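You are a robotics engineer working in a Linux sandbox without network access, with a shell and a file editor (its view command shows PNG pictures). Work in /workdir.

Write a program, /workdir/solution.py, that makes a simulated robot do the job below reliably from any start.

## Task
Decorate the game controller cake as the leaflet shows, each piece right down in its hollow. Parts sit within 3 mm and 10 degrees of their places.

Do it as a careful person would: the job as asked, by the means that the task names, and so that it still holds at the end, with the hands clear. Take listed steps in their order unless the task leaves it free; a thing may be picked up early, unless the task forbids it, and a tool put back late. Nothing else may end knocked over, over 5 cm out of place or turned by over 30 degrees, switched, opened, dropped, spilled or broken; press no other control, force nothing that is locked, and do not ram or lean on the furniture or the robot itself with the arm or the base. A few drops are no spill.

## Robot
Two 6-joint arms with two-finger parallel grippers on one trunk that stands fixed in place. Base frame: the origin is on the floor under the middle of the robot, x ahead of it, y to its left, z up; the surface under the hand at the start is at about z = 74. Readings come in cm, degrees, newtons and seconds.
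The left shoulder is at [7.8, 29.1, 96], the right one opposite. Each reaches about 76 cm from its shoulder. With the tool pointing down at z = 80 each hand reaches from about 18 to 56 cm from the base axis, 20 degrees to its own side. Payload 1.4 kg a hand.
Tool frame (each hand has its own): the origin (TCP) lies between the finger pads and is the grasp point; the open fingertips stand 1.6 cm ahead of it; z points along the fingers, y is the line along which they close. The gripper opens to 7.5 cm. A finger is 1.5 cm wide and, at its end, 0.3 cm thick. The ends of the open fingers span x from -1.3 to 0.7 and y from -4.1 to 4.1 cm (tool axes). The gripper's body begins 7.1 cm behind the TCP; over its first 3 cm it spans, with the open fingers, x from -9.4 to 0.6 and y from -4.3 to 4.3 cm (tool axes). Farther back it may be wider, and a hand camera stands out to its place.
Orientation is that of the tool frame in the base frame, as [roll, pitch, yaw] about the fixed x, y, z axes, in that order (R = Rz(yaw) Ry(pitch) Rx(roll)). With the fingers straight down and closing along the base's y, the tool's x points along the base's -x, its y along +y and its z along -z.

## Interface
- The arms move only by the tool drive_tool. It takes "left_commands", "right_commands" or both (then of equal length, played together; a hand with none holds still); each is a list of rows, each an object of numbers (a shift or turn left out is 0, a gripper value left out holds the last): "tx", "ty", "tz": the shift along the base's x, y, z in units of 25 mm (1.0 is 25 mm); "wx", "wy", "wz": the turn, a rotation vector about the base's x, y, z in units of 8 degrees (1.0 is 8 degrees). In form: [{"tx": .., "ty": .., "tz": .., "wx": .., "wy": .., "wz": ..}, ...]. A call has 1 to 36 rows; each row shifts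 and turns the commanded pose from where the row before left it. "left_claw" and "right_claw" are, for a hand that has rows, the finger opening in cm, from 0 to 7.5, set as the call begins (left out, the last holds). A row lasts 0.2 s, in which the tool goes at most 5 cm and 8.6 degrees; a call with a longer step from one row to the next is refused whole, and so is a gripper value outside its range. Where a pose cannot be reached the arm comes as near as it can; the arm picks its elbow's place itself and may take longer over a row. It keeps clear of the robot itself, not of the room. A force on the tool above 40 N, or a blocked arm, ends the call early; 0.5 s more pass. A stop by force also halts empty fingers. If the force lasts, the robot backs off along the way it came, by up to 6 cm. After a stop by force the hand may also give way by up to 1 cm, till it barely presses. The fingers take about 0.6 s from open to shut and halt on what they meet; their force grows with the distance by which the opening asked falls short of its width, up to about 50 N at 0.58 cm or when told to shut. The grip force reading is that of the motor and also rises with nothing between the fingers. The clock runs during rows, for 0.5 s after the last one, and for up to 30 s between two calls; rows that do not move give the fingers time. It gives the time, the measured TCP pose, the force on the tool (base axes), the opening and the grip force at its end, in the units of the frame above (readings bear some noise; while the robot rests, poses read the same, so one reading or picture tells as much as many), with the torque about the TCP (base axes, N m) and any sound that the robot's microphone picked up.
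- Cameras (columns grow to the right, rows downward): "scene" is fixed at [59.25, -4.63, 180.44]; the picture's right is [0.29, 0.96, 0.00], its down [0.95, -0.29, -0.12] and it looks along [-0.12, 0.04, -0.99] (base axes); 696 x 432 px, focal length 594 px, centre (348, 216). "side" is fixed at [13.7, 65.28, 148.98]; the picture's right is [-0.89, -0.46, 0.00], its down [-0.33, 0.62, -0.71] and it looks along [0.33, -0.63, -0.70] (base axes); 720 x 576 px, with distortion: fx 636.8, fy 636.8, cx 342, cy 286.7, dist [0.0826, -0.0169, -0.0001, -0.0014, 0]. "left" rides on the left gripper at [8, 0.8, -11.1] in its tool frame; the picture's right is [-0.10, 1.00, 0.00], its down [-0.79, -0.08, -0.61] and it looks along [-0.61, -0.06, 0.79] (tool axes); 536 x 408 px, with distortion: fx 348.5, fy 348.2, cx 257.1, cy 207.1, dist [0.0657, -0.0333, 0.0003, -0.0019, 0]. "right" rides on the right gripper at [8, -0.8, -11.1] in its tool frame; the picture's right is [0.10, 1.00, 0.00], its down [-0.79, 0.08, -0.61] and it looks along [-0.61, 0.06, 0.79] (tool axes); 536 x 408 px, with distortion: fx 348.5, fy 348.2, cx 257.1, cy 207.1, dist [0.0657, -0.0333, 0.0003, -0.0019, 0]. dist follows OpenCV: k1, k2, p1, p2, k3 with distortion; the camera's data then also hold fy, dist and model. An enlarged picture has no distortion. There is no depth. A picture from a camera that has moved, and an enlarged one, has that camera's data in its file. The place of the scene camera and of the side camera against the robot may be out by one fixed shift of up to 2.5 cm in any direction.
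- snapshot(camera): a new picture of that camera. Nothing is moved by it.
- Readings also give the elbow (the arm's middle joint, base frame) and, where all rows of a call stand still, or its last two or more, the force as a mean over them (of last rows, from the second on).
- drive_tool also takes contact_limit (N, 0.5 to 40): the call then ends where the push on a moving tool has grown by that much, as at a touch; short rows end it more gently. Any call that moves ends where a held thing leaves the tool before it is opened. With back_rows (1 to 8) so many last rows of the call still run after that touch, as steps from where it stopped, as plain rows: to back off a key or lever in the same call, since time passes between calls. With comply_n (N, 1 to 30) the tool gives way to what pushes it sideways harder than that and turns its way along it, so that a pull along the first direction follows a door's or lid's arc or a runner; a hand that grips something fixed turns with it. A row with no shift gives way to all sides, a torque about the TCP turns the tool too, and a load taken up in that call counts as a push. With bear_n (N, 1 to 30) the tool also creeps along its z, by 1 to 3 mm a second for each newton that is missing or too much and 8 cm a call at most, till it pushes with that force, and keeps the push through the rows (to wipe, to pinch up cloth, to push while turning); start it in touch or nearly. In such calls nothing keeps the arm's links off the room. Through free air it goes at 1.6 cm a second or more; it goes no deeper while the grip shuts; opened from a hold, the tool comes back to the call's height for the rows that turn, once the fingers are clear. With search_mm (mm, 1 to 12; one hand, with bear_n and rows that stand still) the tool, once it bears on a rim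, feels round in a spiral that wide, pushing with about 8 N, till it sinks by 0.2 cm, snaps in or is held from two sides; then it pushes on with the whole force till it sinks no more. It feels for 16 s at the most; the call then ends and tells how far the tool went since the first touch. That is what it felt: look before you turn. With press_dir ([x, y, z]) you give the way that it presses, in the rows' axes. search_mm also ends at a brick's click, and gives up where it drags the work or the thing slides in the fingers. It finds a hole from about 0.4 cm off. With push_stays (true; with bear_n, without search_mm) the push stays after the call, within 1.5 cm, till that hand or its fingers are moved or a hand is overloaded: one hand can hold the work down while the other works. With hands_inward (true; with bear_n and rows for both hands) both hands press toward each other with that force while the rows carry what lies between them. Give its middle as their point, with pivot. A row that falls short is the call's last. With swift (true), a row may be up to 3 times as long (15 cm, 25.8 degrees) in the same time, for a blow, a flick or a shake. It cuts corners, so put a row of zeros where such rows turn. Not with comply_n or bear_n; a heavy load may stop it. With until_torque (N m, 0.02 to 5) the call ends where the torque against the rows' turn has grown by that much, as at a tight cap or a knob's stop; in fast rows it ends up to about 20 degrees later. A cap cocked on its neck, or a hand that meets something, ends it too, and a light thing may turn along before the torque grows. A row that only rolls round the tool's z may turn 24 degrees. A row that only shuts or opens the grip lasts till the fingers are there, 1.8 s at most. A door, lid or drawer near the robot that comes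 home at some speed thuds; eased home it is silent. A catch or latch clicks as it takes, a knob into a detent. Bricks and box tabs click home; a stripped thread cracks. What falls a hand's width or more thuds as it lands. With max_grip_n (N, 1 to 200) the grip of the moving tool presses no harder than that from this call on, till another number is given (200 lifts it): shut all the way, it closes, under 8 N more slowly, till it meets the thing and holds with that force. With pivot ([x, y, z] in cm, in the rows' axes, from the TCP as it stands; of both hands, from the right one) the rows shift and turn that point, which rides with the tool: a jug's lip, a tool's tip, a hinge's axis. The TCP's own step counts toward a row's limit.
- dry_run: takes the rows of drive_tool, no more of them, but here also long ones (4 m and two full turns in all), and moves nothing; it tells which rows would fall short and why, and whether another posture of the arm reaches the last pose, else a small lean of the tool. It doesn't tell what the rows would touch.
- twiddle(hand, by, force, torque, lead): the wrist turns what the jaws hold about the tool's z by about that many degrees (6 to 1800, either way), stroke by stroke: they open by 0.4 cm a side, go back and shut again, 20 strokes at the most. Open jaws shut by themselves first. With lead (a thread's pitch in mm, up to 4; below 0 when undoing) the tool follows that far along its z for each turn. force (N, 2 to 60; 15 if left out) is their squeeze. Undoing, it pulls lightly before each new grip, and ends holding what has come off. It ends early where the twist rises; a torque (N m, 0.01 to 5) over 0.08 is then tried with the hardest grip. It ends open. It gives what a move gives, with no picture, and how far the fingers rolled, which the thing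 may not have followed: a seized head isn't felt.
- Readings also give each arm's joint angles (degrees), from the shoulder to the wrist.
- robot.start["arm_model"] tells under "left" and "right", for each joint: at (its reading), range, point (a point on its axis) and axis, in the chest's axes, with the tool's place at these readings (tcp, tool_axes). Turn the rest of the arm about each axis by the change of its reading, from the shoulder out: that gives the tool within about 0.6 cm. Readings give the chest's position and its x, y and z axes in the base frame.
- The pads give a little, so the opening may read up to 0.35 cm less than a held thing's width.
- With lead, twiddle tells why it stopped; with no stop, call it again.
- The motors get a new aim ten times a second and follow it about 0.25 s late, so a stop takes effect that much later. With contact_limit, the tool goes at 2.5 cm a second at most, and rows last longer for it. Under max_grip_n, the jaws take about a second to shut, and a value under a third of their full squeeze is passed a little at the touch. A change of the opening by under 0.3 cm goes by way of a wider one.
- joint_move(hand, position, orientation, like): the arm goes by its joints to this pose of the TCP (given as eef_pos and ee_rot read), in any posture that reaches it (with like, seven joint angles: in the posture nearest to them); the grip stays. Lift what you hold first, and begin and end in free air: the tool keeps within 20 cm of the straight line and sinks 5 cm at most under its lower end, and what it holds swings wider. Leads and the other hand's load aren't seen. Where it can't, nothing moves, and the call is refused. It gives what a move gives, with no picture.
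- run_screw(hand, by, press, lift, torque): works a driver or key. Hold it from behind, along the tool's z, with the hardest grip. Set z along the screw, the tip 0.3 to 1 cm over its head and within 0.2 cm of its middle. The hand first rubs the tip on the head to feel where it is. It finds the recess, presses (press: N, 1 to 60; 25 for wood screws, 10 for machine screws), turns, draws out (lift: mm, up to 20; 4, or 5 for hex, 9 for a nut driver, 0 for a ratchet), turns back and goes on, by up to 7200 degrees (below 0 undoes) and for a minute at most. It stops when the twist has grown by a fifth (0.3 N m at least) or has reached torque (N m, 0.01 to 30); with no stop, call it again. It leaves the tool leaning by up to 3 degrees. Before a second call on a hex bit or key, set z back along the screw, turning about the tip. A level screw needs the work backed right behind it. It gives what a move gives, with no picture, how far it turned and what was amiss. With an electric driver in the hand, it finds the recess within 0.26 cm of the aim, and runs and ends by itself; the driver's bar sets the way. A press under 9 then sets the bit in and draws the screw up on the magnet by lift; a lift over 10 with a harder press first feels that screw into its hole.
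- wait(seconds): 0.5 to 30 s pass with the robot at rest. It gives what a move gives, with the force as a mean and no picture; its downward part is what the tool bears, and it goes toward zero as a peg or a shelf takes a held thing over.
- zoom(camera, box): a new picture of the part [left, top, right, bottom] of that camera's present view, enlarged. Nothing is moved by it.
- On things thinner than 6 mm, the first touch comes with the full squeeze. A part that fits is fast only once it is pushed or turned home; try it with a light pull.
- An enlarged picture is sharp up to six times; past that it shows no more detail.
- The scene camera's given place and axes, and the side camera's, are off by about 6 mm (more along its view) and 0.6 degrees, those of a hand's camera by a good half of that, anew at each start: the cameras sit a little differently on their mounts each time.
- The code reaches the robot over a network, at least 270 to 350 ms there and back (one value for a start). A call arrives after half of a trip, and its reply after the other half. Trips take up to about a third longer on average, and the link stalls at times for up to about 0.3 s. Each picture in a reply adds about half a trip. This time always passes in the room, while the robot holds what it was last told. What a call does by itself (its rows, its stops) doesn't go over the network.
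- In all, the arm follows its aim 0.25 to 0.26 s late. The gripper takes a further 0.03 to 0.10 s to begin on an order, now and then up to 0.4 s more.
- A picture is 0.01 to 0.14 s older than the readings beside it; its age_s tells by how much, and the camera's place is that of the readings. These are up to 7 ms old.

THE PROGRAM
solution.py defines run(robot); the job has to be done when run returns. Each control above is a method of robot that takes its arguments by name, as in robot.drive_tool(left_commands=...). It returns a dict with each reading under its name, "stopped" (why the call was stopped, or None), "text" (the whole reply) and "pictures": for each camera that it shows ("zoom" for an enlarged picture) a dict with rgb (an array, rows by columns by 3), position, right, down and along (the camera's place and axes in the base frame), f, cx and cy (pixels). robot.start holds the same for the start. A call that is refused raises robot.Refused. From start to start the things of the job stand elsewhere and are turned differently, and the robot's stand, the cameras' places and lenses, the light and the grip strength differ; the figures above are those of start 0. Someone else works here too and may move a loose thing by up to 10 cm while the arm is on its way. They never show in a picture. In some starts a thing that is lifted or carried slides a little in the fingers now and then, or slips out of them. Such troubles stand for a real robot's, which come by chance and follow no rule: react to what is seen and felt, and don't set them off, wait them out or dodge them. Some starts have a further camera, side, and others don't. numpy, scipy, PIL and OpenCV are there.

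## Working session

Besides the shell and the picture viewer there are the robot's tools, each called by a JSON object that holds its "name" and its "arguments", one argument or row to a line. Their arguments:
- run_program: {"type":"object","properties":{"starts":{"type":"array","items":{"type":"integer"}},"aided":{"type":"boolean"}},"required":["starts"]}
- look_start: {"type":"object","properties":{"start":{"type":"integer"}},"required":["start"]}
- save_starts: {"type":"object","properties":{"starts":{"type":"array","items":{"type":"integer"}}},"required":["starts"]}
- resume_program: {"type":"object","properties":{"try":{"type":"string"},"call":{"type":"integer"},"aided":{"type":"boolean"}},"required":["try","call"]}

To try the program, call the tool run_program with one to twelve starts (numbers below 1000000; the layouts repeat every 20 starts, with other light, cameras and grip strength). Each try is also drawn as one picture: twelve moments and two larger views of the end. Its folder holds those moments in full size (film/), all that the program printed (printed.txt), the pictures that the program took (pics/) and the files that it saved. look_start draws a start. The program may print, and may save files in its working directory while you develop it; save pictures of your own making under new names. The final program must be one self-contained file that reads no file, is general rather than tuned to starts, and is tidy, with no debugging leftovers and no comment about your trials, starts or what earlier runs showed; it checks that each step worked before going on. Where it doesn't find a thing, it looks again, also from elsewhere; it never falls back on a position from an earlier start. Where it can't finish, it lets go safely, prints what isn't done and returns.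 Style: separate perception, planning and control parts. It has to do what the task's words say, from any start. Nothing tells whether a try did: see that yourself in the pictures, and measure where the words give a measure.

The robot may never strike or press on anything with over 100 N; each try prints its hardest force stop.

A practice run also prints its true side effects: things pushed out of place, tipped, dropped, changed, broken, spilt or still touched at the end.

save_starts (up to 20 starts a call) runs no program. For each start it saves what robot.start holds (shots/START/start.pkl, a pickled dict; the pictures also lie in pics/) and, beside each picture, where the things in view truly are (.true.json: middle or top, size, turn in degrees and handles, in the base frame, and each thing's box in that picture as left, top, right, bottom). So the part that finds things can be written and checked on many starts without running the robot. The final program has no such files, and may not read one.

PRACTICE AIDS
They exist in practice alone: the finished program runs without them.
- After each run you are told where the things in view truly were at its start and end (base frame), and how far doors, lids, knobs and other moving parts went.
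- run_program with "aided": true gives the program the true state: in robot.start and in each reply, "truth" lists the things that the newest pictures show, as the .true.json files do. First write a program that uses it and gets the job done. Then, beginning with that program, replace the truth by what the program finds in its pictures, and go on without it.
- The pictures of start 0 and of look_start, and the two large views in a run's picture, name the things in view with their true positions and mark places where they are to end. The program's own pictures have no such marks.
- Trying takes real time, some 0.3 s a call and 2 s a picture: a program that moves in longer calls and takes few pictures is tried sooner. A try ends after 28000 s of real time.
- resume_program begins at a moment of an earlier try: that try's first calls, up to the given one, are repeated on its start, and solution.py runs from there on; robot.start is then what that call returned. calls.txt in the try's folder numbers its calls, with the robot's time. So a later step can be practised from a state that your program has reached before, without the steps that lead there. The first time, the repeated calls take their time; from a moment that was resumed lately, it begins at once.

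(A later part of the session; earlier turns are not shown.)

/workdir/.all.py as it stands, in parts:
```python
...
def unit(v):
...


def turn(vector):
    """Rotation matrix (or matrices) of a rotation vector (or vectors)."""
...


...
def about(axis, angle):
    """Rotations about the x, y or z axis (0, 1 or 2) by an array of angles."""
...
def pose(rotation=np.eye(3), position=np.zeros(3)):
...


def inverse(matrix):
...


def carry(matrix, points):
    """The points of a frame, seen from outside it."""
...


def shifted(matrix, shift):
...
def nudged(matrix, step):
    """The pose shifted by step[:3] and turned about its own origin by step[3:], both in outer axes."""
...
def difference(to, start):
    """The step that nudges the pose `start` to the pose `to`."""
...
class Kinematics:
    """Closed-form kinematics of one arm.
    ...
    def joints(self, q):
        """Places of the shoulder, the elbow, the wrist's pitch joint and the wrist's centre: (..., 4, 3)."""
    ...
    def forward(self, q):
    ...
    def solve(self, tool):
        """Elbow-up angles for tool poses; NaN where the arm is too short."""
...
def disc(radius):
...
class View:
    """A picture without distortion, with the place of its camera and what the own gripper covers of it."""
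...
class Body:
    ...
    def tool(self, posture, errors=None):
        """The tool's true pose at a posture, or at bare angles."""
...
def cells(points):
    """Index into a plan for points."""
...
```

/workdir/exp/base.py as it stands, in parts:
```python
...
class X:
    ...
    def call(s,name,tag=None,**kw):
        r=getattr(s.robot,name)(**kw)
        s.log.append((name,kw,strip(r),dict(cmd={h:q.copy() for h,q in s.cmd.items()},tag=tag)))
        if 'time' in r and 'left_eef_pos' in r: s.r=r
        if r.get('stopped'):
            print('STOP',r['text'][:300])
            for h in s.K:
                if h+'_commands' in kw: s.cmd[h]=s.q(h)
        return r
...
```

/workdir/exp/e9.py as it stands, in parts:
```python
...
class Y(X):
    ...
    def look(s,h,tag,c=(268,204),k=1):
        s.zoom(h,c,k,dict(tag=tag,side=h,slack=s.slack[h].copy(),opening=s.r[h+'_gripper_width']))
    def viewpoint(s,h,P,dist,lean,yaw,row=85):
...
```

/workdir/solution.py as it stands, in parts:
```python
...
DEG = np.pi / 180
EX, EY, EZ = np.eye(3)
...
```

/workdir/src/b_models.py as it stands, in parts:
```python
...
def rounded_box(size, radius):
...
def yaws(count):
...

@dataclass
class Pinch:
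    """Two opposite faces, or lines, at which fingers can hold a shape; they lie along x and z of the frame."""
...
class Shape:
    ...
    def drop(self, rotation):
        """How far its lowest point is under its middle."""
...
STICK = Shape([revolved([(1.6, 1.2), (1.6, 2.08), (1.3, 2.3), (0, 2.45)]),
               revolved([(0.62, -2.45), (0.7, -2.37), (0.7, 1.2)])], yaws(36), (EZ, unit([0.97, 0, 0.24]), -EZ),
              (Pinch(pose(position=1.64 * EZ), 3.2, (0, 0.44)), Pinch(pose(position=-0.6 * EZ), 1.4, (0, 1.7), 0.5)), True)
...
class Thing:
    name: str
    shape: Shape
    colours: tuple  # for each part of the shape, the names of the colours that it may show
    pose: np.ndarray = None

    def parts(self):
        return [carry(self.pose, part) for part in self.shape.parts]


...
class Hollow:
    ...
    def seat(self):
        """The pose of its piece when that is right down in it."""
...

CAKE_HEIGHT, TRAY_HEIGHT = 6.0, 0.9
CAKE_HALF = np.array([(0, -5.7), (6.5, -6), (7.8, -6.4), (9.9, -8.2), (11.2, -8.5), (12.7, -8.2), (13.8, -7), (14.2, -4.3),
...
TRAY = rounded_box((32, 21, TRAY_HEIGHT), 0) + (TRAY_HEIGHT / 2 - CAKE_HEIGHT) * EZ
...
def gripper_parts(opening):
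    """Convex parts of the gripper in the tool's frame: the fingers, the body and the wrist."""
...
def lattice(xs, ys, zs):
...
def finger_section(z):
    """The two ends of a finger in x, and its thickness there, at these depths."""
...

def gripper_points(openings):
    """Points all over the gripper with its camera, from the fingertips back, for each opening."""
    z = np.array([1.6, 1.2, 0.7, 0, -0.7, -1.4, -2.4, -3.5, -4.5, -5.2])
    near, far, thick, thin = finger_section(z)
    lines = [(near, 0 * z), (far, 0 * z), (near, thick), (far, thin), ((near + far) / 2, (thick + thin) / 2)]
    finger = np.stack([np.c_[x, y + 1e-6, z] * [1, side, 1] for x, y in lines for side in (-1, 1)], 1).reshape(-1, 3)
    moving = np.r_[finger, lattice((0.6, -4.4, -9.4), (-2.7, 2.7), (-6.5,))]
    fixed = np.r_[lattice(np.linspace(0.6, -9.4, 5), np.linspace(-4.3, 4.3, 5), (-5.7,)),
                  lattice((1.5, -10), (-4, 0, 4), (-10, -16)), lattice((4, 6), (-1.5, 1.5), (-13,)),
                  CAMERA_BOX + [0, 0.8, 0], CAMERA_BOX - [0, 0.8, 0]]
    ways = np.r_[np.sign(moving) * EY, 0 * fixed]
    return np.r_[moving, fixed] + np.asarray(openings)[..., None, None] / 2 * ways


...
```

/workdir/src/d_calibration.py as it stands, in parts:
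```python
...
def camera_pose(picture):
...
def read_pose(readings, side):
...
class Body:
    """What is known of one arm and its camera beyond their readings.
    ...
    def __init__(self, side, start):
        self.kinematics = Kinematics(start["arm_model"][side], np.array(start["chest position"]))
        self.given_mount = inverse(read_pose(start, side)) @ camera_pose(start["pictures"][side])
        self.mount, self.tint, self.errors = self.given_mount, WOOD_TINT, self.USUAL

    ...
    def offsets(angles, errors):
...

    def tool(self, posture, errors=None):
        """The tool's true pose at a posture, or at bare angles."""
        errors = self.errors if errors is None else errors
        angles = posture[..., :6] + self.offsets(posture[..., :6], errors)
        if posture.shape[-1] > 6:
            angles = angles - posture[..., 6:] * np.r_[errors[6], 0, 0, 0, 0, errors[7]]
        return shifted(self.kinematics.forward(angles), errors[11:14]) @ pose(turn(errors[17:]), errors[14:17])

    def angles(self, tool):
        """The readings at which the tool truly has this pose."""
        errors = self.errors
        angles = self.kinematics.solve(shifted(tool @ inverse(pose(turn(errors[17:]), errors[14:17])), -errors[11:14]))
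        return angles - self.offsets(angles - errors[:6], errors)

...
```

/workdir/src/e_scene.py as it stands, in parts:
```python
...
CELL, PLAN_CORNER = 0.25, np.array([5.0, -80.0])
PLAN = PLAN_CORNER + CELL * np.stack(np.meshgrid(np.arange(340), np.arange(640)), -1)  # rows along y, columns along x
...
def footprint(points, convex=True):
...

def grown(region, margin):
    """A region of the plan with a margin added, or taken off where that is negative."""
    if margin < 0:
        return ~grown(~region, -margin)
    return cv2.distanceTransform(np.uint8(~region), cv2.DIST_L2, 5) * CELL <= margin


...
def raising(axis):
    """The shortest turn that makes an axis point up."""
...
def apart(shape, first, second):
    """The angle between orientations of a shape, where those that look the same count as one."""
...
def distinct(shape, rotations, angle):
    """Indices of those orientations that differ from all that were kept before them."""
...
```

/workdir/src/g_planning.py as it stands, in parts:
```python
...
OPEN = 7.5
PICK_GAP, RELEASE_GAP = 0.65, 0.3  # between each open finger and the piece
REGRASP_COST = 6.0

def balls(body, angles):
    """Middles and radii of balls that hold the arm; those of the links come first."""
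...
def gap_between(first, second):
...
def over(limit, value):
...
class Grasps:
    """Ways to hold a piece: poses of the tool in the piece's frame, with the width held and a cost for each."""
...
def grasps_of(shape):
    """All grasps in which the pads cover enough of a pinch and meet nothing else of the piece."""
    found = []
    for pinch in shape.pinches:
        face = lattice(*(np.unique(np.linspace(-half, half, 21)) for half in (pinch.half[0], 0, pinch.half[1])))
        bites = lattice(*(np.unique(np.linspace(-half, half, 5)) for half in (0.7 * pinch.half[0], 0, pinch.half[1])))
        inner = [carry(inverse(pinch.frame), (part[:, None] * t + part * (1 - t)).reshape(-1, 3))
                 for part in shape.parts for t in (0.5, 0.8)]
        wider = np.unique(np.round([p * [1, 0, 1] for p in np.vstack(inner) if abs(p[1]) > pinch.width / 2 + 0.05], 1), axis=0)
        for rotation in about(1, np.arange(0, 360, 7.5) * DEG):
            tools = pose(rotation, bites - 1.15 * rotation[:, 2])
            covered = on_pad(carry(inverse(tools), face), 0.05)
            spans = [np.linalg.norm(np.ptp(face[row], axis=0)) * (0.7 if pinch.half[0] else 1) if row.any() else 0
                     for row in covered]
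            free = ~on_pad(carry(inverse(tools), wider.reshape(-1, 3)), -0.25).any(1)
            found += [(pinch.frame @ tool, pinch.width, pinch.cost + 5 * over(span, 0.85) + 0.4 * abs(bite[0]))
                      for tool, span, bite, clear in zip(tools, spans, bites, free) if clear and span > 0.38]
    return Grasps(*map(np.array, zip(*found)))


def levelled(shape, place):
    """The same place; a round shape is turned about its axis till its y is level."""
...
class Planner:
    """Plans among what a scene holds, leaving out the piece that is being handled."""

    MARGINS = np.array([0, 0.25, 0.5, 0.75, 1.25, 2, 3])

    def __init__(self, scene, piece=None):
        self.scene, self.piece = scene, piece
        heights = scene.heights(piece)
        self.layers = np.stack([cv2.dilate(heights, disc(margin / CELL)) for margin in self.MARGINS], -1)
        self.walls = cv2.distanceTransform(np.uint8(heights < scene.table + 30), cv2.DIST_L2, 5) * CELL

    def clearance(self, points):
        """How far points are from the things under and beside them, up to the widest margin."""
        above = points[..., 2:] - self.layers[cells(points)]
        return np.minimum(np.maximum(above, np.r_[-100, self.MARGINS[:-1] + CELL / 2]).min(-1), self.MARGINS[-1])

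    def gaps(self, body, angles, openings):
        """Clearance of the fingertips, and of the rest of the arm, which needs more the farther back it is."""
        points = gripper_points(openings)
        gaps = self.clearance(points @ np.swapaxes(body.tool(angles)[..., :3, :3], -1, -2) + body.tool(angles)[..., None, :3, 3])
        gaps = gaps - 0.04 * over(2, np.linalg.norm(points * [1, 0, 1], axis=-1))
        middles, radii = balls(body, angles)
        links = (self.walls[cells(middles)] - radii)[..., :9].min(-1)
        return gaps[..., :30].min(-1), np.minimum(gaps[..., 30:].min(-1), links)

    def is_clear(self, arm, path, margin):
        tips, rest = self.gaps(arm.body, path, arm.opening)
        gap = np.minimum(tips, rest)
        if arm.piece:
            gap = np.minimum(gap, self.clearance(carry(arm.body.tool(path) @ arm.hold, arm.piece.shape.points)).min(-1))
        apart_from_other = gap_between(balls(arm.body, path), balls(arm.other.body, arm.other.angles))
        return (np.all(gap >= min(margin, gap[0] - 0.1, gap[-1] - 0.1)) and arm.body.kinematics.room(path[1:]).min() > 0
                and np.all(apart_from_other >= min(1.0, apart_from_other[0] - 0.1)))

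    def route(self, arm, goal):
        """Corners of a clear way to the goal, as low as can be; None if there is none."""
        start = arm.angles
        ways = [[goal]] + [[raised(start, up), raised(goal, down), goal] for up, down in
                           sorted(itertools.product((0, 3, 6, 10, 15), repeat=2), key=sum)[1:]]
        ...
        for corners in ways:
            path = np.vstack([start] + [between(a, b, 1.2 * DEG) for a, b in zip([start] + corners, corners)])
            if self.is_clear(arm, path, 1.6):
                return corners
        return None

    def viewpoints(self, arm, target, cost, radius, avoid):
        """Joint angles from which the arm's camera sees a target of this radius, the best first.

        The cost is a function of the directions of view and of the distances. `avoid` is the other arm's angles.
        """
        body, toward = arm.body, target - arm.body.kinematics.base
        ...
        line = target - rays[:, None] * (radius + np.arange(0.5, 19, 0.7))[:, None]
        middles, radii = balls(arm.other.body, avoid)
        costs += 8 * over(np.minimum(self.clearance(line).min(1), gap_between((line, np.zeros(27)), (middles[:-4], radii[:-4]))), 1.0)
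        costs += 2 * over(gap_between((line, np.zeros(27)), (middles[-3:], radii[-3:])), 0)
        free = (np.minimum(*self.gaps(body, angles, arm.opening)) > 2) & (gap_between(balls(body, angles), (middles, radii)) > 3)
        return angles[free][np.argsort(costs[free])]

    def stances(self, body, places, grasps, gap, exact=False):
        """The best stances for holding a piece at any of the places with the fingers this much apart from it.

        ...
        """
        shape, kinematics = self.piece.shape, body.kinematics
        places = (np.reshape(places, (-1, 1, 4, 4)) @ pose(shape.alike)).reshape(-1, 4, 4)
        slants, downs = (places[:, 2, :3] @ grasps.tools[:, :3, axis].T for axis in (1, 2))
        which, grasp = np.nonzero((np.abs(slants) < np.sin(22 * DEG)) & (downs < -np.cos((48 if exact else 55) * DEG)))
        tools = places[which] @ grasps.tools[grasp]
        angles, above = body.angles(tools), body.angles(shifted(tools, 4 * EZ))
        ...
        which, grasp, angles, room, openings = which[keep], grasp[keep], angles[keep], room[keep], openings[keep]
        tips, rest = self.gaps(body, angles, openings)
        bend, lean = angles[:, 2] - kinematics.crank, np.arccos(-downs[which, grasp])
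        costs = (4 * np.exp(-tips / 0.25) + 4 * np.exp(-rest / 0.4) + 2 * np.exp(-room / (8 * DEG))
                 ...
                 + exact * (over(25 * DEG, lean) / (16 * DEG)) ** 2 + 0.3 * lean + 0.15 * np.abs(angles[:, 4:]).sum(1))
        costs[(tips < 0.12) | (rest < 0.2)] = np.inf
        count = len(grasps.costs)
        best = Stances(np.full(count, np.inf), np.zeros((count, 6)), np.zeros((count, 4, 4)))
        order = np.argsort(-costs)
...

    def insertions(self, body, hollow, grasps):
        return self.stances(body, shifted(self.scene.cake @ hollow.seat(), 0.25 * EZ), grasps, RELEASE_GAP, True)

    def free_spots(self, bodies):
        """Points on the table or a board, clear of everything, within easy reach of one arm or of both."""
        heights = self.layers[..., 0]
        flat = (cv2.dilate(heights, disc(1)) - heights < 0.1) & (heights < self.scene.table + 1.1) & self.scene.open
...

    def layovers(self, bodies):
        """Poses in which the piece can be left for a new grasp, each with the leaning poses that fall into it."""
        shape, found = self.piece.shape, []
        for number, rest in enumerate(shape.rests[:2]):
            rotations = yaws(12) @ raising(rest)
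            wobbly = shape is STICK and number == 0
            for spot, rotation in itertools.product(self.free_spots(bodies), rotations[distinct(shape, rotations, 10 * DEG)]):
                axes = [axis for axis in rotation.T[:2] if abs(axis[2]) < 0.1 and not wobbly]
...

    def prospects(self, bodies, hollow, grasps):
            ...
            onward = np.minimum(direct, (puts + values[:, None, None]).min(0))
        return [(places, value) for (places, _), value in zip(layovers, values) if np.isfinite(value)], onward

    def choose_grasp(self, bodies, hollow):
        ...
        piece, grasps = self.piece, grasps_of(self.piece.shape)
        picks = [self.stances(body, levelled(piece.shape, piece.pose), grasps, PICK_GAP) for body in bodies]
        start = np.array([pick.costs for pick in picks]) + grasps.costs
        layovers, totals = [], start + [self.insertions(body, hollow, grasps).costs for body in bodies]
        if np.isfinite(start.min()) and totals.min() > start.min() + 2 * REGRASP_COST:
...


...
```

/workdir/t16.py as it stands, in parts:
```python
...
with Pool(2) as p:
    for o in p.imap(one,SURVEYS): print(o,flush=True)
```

```bash
cd /workdir && python - <<'E'
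p='/workdir/src/g_planning.py'; s=open(p).read()
s=s.replace('''        bites = lattice(*(np.unique(np.linspace(-half, half, 5)) for half in (0.7 * pinch.half[0], 0, pinch.half[1])))
''','''        bites = lattice(np.unique(pinch.half[0] * np.array([-0.7, 0, 0.7])), [0], pinch.half[1] * np.array([-1, -0.7, -0.35, 0, 0.35, 0.7, 1]))
''')
s=s.replace('''        for rotation in about(1, np.arange(0, 360, 7.5) * DEG):
''','''        twofold = len(shape.alike) > 1 and not shape.round and not pinch.frame[:3, 3].any()
        for rotation in about(1, np.arange(0, 180 if twofold else 360, 7.5) * DEG):
'''.replace("len(shape.alike) > 1 and ",""))
a=s.index("    def clearance(");b=s.index("    def is_clear(")
s=s[:a]+'''    def clearance(self, points):
        """How far points are from the things under and beside them, up to the widest margin."""
        index, height = np.ravel_multi_index(cells(points), PLAN.shape[:2]), np.float32(points[..., 2])
        gap = np.minimum(height - self.layers[0].take(index), self.MARGINS[-1])
        for layer, margin in zip(self.layers[1:], self.MARGINS):
            gap = np.minimum(gap, np.maximum(height - layer.take(index), margin + CELL / 2))
        return gap

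    def gaps(self, body, angles, openings):
        """Clearance of the fingertips, and of the rest of the arm, which needs more the farther back it is."""
        gaps = self.clearance(carry(body.tool(angles), gripper_points(openings)))
        gaps = gaps - 0.04 * over(2, np.linalg.norm(gripper_points(0), axis=-1))
        links = self.walls[cells(body.kinematics.joints(angles))].min(-1) - LINK_RADIUS
        return gaps[..., :TIP_POINTS].min(-1), np.minimum(gaps[..., TIP_POINTS:].min(-1), links)

'''+s[b:]
s=s.replace("MARGINS = np.array([0, 0.25, 0.5, 0.75, 1.25, 2, 3])","MARGINS = (0, 0.25, 0.5, 0.75, 1.25, 2, 3)")
s=s.replace("np.stack([cv2.dilate(heights, disc(margin / CELL)) for margin in self.MARGINS], -1)","[cv2.dilate(heights, disc(margin / CELL)) for margin in self.MARGINS]")
s=s.replace("heights = self.layers[..., 0]","heights = self.layers[0]")
a=s.index("        tools = places[which] @ grasps.tools[grasp]");b=s.index("        tips, rest = self.gaps(body, angles, openings)\n        bend")
s=s[:a]+'''        tools, openings = places[which] @ grasps.tools[grasp], np.minimum(grasps.widths[grasp] + 2 * gap, OPEN)
        keep = self.clearance(carry(tools, gripper_points(openings, 4))).min(-1, initial=1) > 0.12
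        which, grasp, tools, openings = which[keep], grasp[keep], tools[keep], openings[keep]
        angles, above = body.angles(tools), body.angles(shifted(tools, 4 * EZ))
        room = np.minimum(kinematics.room(angles), kinematics.room(above)).min(-1, initial=1)
        keep = room > 3 * DEG
        which, grasp, angles, room, openings = which[keep], grasp[keep], angles[keep], room[keep], openings[keep]
'''+s[b:]
s=s.replace('''        shape, found = self.piece.shape, []
''','''        shape, spots, found = self.piece.shape, self.free_spots(bodies), []
''').replace("itertools.product(self.free_spots(bodies), rot","itertools.product(spots, rot")
s=s.replace('''        picks = [self.stances(body, levelled(piece.shape, piece.pose), grasps, PICK_GAP) for body in bodies]
        start = np.array([pick.costs for pick in picks]) + grasps.costs
''','''        place = levelled(piece.shape, piece.pose)
        askew = [nudged(place, np.r_[0, 0, 0, tilt * way + 5 * DEG * EZ * (index % 2)])
                 for tilt in (7 * DEG, 14 * DEG) for index, way in enumerate(yaws(10)[:, :, 0])]
        for places in (place, askew):
            picks = [self.stances(body, places, grasps, PICK_GAP) for body in bodies]
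            start = np.array([pick.costs for pick in picks]) + grasps.costs
            if start.min() < 8:
                break
''')
open(p,'w').write(s)
p='/workdir/src/b_models.py'; s=open(p).read()
a=s.index("def gripper_points(")
s=s[:a]+'''def gripper_surface():
    """Points all over the shut gripper and its camera, from the fingertips back, and the way each moves on opening."""
    z = np.array([1.6, 1.1, 0.4, -0.5, -1.4, -2.4, -3.5, -4.8])
    near, far, thick, thin = finger_section(z)
    lines = [(near, thick), (far, thin), (near, 0 * z), (far, 0 * z)]
    finger = np.stack([np.c_[x, y + 1e-6, z] * [1, side, 1] for x, y in lines for side in (-1, 1)], 1).reshape(-1, 3)
    moving = np.r_[finger, lattice((0.6, -4.4, -9.4), (-2.7, 2.7), (-6.5,))]
    fixed = np.r_[lattice(np.linspace(0.6, -9.4, 4), np.linspace(-4.3, 4.3, 4), (-5.7,)),
                  lattice((1.5, -10), (-3, 3), (-10, -16)), lattice((5,), (-1.5, 1.5), (-13,)), CAMERA_BOX]
    return np.r_[moving, fixed], np.r_[np.sign(moving) * EY, 0 * fixed]


def gripper_points(openings, count=None):
    points, ways = GRIPPER_SURFACE
    return points[:count] + np.asarray(openings)[..., None, None] / 2 * ways[:count]


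CAMERA_BOX = lattice((-1.1, 1.1), (-1.9, 1.9), (-1.1, 1.1)) @ about(1, 37 * DEG) + [8.65, 0, -11.9]
GRIPPER_SURFACE, TIP_POINTS = gripper_surface(), 24
# Balls that hold the hand, in the tool's frame, and the radius of those that hold the links.
HAND_BALLS = np.array([(-1, 0, -1.5, 4.5), (-4.4, 0, -7, 7), (-3, 0, -14, 7), (8, 0, -12.5, 3.2)])
LINK_RADIUS = 5.5
'''
open(p,'w').write(s)
E
sed -i 's/for o in p.imap(one,SURVEYS)/for o in p.imap(one,SURVEYS[4:6])/' t16.py; OMP_NUM_THREADS=1 timeout 550 python t16.py
```

```text
[326, 1008, 707, 465] 0.47221970558166504
data/s37 | cro(0) L0.8 w5.0 lean15 ins0.7 b53 t0 | bar(0) L1.9 w2.6 lean23 ins1.0 b51 t0 | bar(90) L22.9 w2.6 lean30 insinf b-14 LAY t4 | ora(0) R3.8 w2.0 lean30 ins1.5 b45 t0 | pin(0) L4.2 w2.0 lean37 ins2.1 b53 t0 | gre(0) R8.5 w2.0 lean49 insinf b-14 t0 | yel(0) R3.6 w2.0 lean23 ins1.3 b46 t0 | sti(0) L0.3 w3.2 lean15 ins0.1 b64 t0 | sti(0) L0.3 w3.2 lean23 ins0.2 b63 t0
data/s39 | cro(0) L1.0 w5.0 lean15 ins0.7 b49 t0 | bar(0) L3.5 w1.2 lean37 ins3.1 b37 t0 | bar(31) L3.4 w1.2 lean9 ins3.1 b37 t0 | ora(90) R18.2 w2.0 lean23 insinf b-14 LAY t4 | pin(0) R4.3 w2.0 lean38 ins2.2 b47 t0 | gre(180) R18.4 w2.0 lean53 insinf b-14 LAY t3 | yel(0) R3.8 w2.0 lean30 ins1.4 b54 t0 | sti(0) L0.2 w3.2 lean15 ins0.1 b63 t0 | sti(0) L0.3 w3.2 lean23 ins0.2 b64 t0
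```

```bash
cd /workdir && python - <<'E'
p='/workdir/src/g_planning.py'; s=open(p).read()
a=s.index("    def is_clear(");b=s.index("    def route(")
s=s[:a]+'''    def headroom(self, arm, path):
        """Clearance of the arm and its load along a path, as if the whole table were as high as the cake."""
        tools = arm.body.tool(path)
        points = carry(tools, np.r_[gripper_points(arm.opening), arm.load_points()])
        return np.min([*self.gaps(arm.body, path, arm.opening), points[..., 2].min(-1) - self.scene.cake[2, 3],
                       self.clearance(points[:, len(GRIPPER_SURFACE[0]) - 1:]).min(-1)], 0)

    def ascent(self, arm, angles):
        """Joint angles on the way straight up from these, till the arm is free to travel."""
        path = arm.body.angles(shifted(arm.body.tool(angles), np.arange(0, 14, 0.5)[:, None] * EZ))
        path = path[:max(1, np.argmin(np.r_[arm.body.kinematics.room(path).min(-1) > -6 * DEG, False]))]
        return path[:1 + np.argmax(np.r_[self.headroom(arm, path)[:-1] > TRAVEL_GAP + 0.2, True])]

    def is_clear(self, arm, path):
        gap, room = self.headroom(arm, path), arm.body.kinematics.room(path).min(-1)
        from_other = gap_between(balls(arm.body, path), balls(arm.other.body, arm.other.angles))
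        return (gap.min() >= min(TRAVEL_GAP, gap[0] - 0.1, gap[-1] - 0.1) and room.min() >= min(0, room[0], room[-1]) - 1e-6
                and from_other.min() >= min(1.0, from_other[0] - 0.1))

'''+s[b:]
s=s.replace("self.is_clear(arm, path, 1.6)","self.is_clear(arm, path)")
s=s.replace("REGRASP_COST = 6.0","TRAVEL_GAP = 1.5\nREGRASP_COST = 6.0")
s=s.replace('''    def viewpoints(self, arm, target, cost, radius, avoid):
        """Joint angles from which the arm's camera sees a target of this radius, the best first.

        The cost is a function of the directions of view and of the distances. `avoid` is the other arm's angles.
''','''    def viewpoints(self, arm, target, radius, cost, others):
        """Joint angles from which the arm's camera sees a target of this radius, the best first.

        The cost is a function of the directions of view and of the distances. `others` are the other arm's angles.
''').replace("balls(arm.other.body, avoid)","balls(arm.other.body, others)")
s=s.replace("free = (np.minimum(*self.gaps(body, angles, arm.opening)) > 2) &","free = (self.headroom(arm, angles) > TRAVEL_GAP + 0.5) &")
s=s.replace('''        return [(places, value) for (places, _), value in zip(layovers, values) if np.isfinite(value)], onward
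''','''        return [(places, value) for (places, _), value in zip(layovers, values) if np.isfinite(value)], onward
''')
a=s.index("    def free_spots(")
s=s[:a]+'''

class Handling(Planner):
    """Plans how one piece gets into one hollow, by way of the table where it needs a new grasp or the other hand."""

    def __init__(self, scene, arms, piece, hollow):
        super().__init__(scene, piece)
        self.arms, self.hollow, self.shape, self.grasps = arms, hollow, piece.shape, grasps_of(piece.shape)

'''+s[s.index("    def stances("):a]+'''    def free_spots(self):
        """Points on the table or a board, clear of everything, within easy reach of one arm or of both."""
        heights, scene = self.layers[0], self.scene
        flat = (cv2.dilate(heights, disc(1)) - heights < 0.1) & (heights < scene.table + 1.1) & scene.open
        space = distances_from(~flat | footprint(carry(scene.cake, TRAY)))
        merit = 2 * np.minimum(space, 6) + np.minimum(distances_from(heights > scene.table + 3), 13)
        merit, spots = np.where(space > self.shape.radius + 1.2, merit, -np.inf), []
        reaches = [np.abs(np.linalg.norm(PLAN - arm.body.kinematics.base[:2], axis=-1) - 34) for arm in self.arms]
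        for reach in 2 * (reaches + [np.max(reaches, 0)]):
            index = np.unravel_index(np.argmax(merit - 0.7 * reach), merit.shape)
            if np.isfinite(merit[index]):
                spots.append(np.r_[PLAN[index], heights[index]])
                merit = np.where(np.linalg.norm(PLAN - PLAN[index], axis=-1) < 7, -np.inf, merit)
        return spots

    def layovers(self):
        """Poses in which the piece can be left, each followed by leaning poses that fall into it, and their costs."""
        shape, spots, found = self.shape, self.free_spots(), []
        for number, rest in enumerate(shape.rests[:2]):
            rotations = yaws(12) @ raising(rest)
            wobbly = shape is STICK and number == 0
            for spot, rotation in itertools.product(spots, rotations[distinct(shape, rotations, 10 * DEG)]):
                axes = [axis for axis in rotation.T[:2] if abs(axis[2]) < 0.1 and not wobbly]
                leaning = np.array([rotation] + [turn(way * 13 * DEG * axis) @ rotation for axis in axes for way in (-1, 1)])
                found.append((pose(leaning, spot + shape.drop(leaning)[:, None] * EZ), REGRASP_COST * (1 + wobbly)))
        return found

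    def puts(self, arm, places, grasps):
        """Stances for leaving the piece at a layover: level if that is as easy, else leaning."""
        level, leaning = (self.stances(arm, some, grasps, PICK_GAP) for some in (places[:1], places[1:]))
        better = leaning.costs + 1 < level.costs
        return level.costs, Stances(np.where(better, leaning.costs + 1, level.costs),
                                    np.where(better[:, None], leaning.angles, level.angles),
                                    np.where(better[:, None, None], leaning.places, level.places))

    @cached_property
    def direct(self):
        """For each arm and grasp, what it costs to put the piece straight into the hollow."""
        return np.array([self.insertions(arm, self.grasps).costs for arm in self.arms])

    @cached_property
    def prospects(self):
        """The layovers with what it costs from each till the piece is in, and that cost for each arm and grasp."""
        layovers, onward = self.layovers(), self.direct
        if not layovers:
            return [], onward
        both = [[self.puts(arm, places, self.grasps) for arm in self.arms] for places, _ in layovers]
        picks, puts = np.moveaxis([[(pick, put.costs) for pick, put in row] for row in both], 2, 0)
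        for _ in range(3):
            values = np.array([cost for _, cost in layovers]) + (picks + self.grasps.costs + onward).min((1, 2))
            onward = np.minimum(self.direct, (puts + values[:, None, None]).min(0))
        return [(places, value) for (places, _), value in zip(layovers, values) if np.isfinite(value)], onward

    def choose_grasp(self):
        """The arm, its angles and the width of the grasp that leads to the hollow most easily; None if none does."""
        place = levelled(self.shape, self.piece.pose)
        askew = [nudged(place, np.r_[0, 0, 0, tilt * way + 5 * DEG * EZ * (index % 2)])
                 for tilt in (7 * DEG, 14 * DEG) for index, way in enumerate(yaws(10)[:, :, 0])]
        for places in (place, askew):
            picks = [self.stances(arm, places, self.grasps, PICK_GAP) for arm in self.arms]
            start = np.array([pick.costs for pick in picks]) + self.grasps.costs
            if start.min() < 8:
                break
        totals = start + self.direct
        if totals.min() > start.min() + 2 * REGRASP_COST:
            totals = start + self.prospects[1]
        number, grasp = np.unravel_index(np.argmin(totals), totals.shape)
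        if np.isfinite(totals.min()):
            return self.arms[number], picks[number].angles[grasp], self.grasps.widths[grasp]
        return None

    def choose_destination(self, arm):
        """Where the arm should take what it holds: its angles, the piece's pose, and whether that is the hollow."""
        held = Grasps(inverse(arm.hold)[None], np.array([arm.width]), np.zeros(1))
        best = insertion = self.insertions(arm, held)
        cost = best.costs[0]
        if cost > 2 * REGRASP_COST:
            for places, value in self.prospects[0]:
                _, put = self.puts(arm, places, held)
                if put.costs[0] + value < cost:
                    best, cost = put, put.costs[0] + value
        return (best.angles[0], best.places[0], best is insertion) if np.isfinite(cost) else None
'''
i=s.index("    def stances("); j=s.index("\n\nclass Handling")
s=s[:i].rstrip('\n')+'\n'+s[j:]
s=s.replace("def stances(self, body, places, grasps, gap, exact=False):","def stances(self, arm, places, grasps, gap, exact=False):")
s=s.replace("shape, kinematics = self.piece.shape, body.kinematics\n        places = (np.reshape(places, (-1, 1, 4, 4)) @ pose(shape.alike))","body, kinematics = arm.body, arm.body.kinematics\n        places = (np.reshape(places, (-1, 1, 4, 4)) @ pose(self.shape.alike))")
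s=s.replace('''    def insertions(self, body, hollow, grasps):
        return self.stances(body, shifted(self.scene.cake @ hollow.seat(), 0.25 * EZ), grasps, RELEASE_GAP, True)
''','''    def insertions(self, arm, grasps):
        return self.stances(arm, shifted(self.scene.cake @ self.hollow.seat(), 0.25 * EZ), grasps, RELEASE_GAP, True)
''')
s=s.replace("        costs[(tips < 0.12) | (rest < 0.2)] = np.inf\n","""        hand = (carry(body.tool(angles), HAND_BALLS[:, :3]), HAND_BALLS[:, 3])
        costs[(tips < 0.12) | (rest < 0.2) | (gap_between(hand, balls(arm.other.body, arm.other.home)) < 2)] = np.inf
""")
s=s.replace("cv2.distanceTransform(np.uint8(heights < scene.table + 30), cv2.DIST_L2, 5) * CELL","distances_from(heights > scene.table + 30)")
s=s.replace('''@dataclass
class Stances:''','''def gripped(shape, relative):
    """The pose in the tool's frame that a piece takes when the flat pads close on it at this pose."""
    closing = relative[1, :3] * [1, 1, 0]
    axis = unit(closing if shape.round else closing * (np.abs(closing) == np.abs(closing).max()))
    way = np.cross(relative[:3, :3] @ axis, EY)
    return pose(turn(unit(way) * np.arcsin(np.linalg.norm(way))) @ relative[:3, :3], relative[:3, 3] * [1, 0, 1])


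@dataclass
class Stances:''')
open(p,'w').write(s)
p='/workdir/src/e_scene.py'; s=open(p).read()
s=s.replace('''def grown(region, margin):''','''def distances_from(region):
    return cv2.distanceTransform(np.uint8(~region), cv2.DIST_L2, 5) * CELL


def grown(region, margin):''').replace('''    if margin < 0:
        return ~grown(~region, -margin)
    return cv2.distanceTransform(np.uint8(~region), cv2.DIST_L2, 5) * CELL <= margin
''','''    return distances_from(region) <= margin if margin > 0 else distances_from(~region) > -margin
''')
open(p,'w').write(s)
E
cat > src/h_control.py <<'E'

# =====================================================================================================================
# Control: driving one arm, its gripper and its camera.
# =====================================================================================================================


class Setback(Exception):
    """Something went otherwise than planned; it is worth looking again and making a new plan."""


class Arm:
    """Drives an arm by its joint angles and makes up for the friction and the slack in its joints.

    A joint stops short of its aim by a lag that depends on the way it last moved, and it rests best with the aim
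    midway between the two. The lags are learnt from move to move.
    """

    LAGS = np.array([[-0.5, -1.3, -1.0, -0.9, -0.65, -0.9], [0.5, 1.7, 1.2, 1.0, 0.65, 0.95]]) * DEG  # rising, falling
    PLAY = np.array([0.17, 0.1, 0.1, 0.1, 0.1, 0.13]) * DEG
    GRIP_FORCE = 18

    def __init__(self, robot, side):
        self.robot, self.side, self.other = robot, side, None
        self.body = Body(side, robot.start)
        self.kinematics = self.body.kinematics
        self.lens = robot.start["pictures"][side]
        self.read = self.aim = self.kinematics.solve(read_pose(robot.start, side))
        self.slack, self.lags = np.zeros(6), self.LAGS.copy()
        self.opening = robot.start[side + "_gripper_width"]
        self.piece = self.hold = self.width = None  # what it holds, its pose in the tool's frame, and its width
        self.home = self.stance(18, 5, 24, 5, 5)

    def stance(self, out, bearing, height, lean, heading):
        """Angles for a tool pose given about the arm's base: bearing and heading count outward, height from the table."""
        bearing, heading = np.sign(self.kinematics.base[1]) * np.array([bearing, heading]) * DEG
        position = self.kinematics.base * [1, 1, 0] + [out * np.cos(bearing), out * np.sin(bearing), TABLE_LEVEL + height]
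        return self.kinematics.solve(pose(about(2, heading) @ about(1, -lean * DEG) @ Kinematics.DOWN, position))

    @property
    def angles(self):
        return self.read - self.slack * self.body.slack()

    @property
    def tool(self):
        return self.body.tool(self.angles)

    def load_points(self):
        return carry(self.hold, self.piece.shape.points) if self.piece else np.zeros((0, 3))

    def parts(self, tool=None):
        """Convex parts of the arm, for leaving it out of the other camera's pictures."""
        tool, joints = self.tool if tool is None else tool, self.kinematics.joints(self.angles)
        ball = rounded_box(np.full(3, 2 * LINK_RADIUS), LINK_RADIUS)
        return ([carry(tool, part) for part in gripper_parts(self.opening) + [CAMERA_BOX]]
                + [np.r_[ball + start, ball + end] for start, end in zip(joints, joints[1:])])

    def note(self, read):
        self.slack = np.clip(self.slack + (read - self.read) / self.PLAY, -1, 1)
        self.read = read

    def drive(self, aims, **options):
        """Sends joint aims, a row for each."""
        for first in range(0, len(aims), 36):
            tools = self.kinematics.forward([self.aim, *aims[first:first + 36]])
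            steps = [difference(to, start) / np.repeat([2.5, 8 * DEG], 3) for start, to in zip(tools, tools[1:])]
            rows = [dict(zip(("tx", "ty", "tz", "wx", "wy", "wz"), step.tolist())) for step in steps]
            reply = self.robot.drive_tool(**{self.side + "_commands": rows}, **options)
            self.note(self.kinematics.solve(read_pose(reply, self.side)))
            self.opening = reply[self.side + "_gripper_width"]
            self.aim = self.read if reply["stopped"] else aims[first:first + 36][-1]
            if self.piece and self.opening < self.width - 0.7:
                self.piece.pose, self.piece.sure = self.tool @ self.hold, False
                self.piece = None
                raise Setback("the piece slipped out of the fingers")
            if reply["stopped"]:
                raise Setback(f"the {self.side} arm was stopped: {reply['stopped']}")

    def rows_to(self, start, goal, step):
        """Aims from one aim to another, so that the tool goes about `step` cm and twice as many degrees a row."""
        move = difference(*self.kinematics.forward([goal, start]))
        size = max(np.linalg.norm(move[:3]), np.linalg.norm(move[3:]) / DEG / 2, np.abs(goal - start).max() / DEG / 2)
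        return list(np.linspace(start, goal, int(size / step) + 2)[1:])

    def follow(self, corners, step=3.0, pause=1, learn=0.4):
        """Moves the joints straight from corner to corner, with so many rows of rest at each."""
        aims, at, joints = [self.aim], self.angles, np.arange(6)
        ways = np.zeros(6)
        for corner in corners:
            moving = np.abs(corner - at) > 0.005 * DEG
            turned = moving & (np.sign(corner - at) != ways)
            ways = np.where(moving, np.sign(corner - at), ways)
            lags = np.where(ways == 0, self.lags.mean(0), self.lags[(ways < 0).astype(int), joints])
            if turned.any():
                aims += self.rows_to(aims[-1], at - np.where(turned, 0.8 * lags + 0.2 * self.lags.mean(0), lags), 3.0)
            aims += self.rows_to(aims[-1], corner - lags, step) + [corner - lags] * pause
            at = corner
        start = self.angles
        self.drive(aims[1:] + [aims[-1]] * (2 - pause) + self.rows_to(aims[-1], at - self.lags.mean(0), 3.0))
        sure = (ways != 0) & (np.abs(self.angles - start) > 0.03 * DEG)
        self.lags[(ways < 0).astype(int)[sure], joints[sure]] += learn * np.clip(self.angles - at, -DEG, DEG)[sure]

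    def slide(self, tool, step=1.2, learn=0.4):
        """Moves the tool on a straight line."""
        move = difference(tool, self.tool)
        parts = np.linspace(0, 1, int(np.linalg.norm(move[:3]) / 1.5) + 2)[1:]
        corners = self.body.angles(np.array([nudged(self.tool, part * move) for part in parts]))
        if not np.isfinite(corners).all():
            raise Setback("the place is out of reach")
        self.follow(corners, step, 0, learn)

    def trim(self, tool, tolerance=0.05):
        """Brings the tool closer to a pose nearby, using only those joints whose moving is worth its own error."""
        units = np.repeat([tolerance, 1.2 * DEG], 3)
        for _ in range(3):
            now = self.tool
            miss = difference(tool, now) / units
            slopes = np.array([difference(self.body.tool(self.angles + 1e-3 * way), now) for way in np.eye(6)]).T / 1e-3 / units[:, None]
            options = [(miss @ miss - 1, np.zeros(6))]
            for used in itertools.product((0, 1), repeat=6):
                step = np.linalg.lstsq(np.r_[slopes * used, np.eye(6) / (3 * DEG)], np.r_[miss, np.zeros(6)], rcond=None)[0] * used
                options.append((np.sum((slopes @ step - miss) ** 2) + np.sum((slopes * used * 0.06 * DEG) ** 2), step))
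            step = min(options, key=lambda option: option[0])[1]
            if not step.any():
                break
            self.follow([self.angles + step], 1.0, 0, 0.6)

    def spread(self, opening):
        """Sets the fingers so far apart."""
        self.piece = None
        self.drive([self.aim] * 3, **{self.side + "_claw": float(opening)})

    def shut(self):
        self.drive([self.aim] * 6, **{self.side + "_claw": 0.0}, max_grip_n=self.GRIP_FORCE)

    def look(self, point=None, span=None, pixel=None, zoom=1.0):
        """A view that is enlarged about a pixel, or about a point so that it is `span` cm high there."""
        size, focal = np.array(self.lens["rgb"].shape[1::-1]), self.lens["f"]
        if point is not None:
            inner = carry(inverse(self.tool @ self.body.mount), [point])[0]
            pixel = inner[:2] / inner[2] * focal + [self.lens["cx"], self.lens["cy"]]
            zoom = np.clip(size[1] * inner[2] / focal / span, 1, 6)
        half = size / 2 / zoom
        middle = np.clip(size / 2 if pixel is None else pixel, half, size - half)
        picture = self.robot.zoom(camera=self.side, box=np.r_[middle - half, middle + half].tolist())["pictures"]["zoom"]
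        self.note(self.kinematics.solve(camera_pose(picture) @ inverse(self.body.given_mount)))
        return View(picture, self.body, np.r_[self.read, self.slack], self.opening, self.other.parts())
E
python - <<'E'
p='/workdir/src/d_calibration.py'; s=open(p).read()
s=s.replace('''    def tool(self, posture, errors=None):''','''    def slack(self, errors=None):
        errors = self.errors if errors is None else errors
        return np.r_[errors[6], 0, 0, 0, 0, errors[7]]

    def tool(self, posture, errors=None):''').replace("np.r_[errors[6], 0, 0, 0, 0, errors[7]]\n        return shifted","self.slack(errors)\n        return shifted")
s=s.replace("""        angles = self.kinematics.solve(shifted(tool @ inverse(pose(turn(errors[17:]), errors[14:17])), -errors[11:14]))
        return angles - self.offsets(angles - errors[:6], errors)""","""        angles = self.kinematics.solve(shifted(tool @ inverse(pose(turn(errors[17:]), errors[14:17])), -errors[11:14]))
        return angles - self.offsets(angles - self.offsets(angles - errors[:6], errors), errors)""")
s=s.replace('"""The readings at which the tool truly has this pose."""','"""The angles at which the tool truly has this pose."""')
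open(p,'w').write(s)
p='/workdir/src/b_models.py'; s=open(p).read()
s=s.replace("CAKE_HEIGHT, TRAY_HEIGHT = 6.0, 0.9","TABLE_LEVEL, CAKE_HEIGHT, TRAY_HEIGHT = 74.0, 6.0, 0.9")
s=s.replace("    pose: np.ndarray = None\n","    pose: np.ndarray = None\n    sure: bool = False  # whether the pose is from a close look, with nothing having happened since\n")
open(p,'w').write(s)
E
```

```text
(no output)
```

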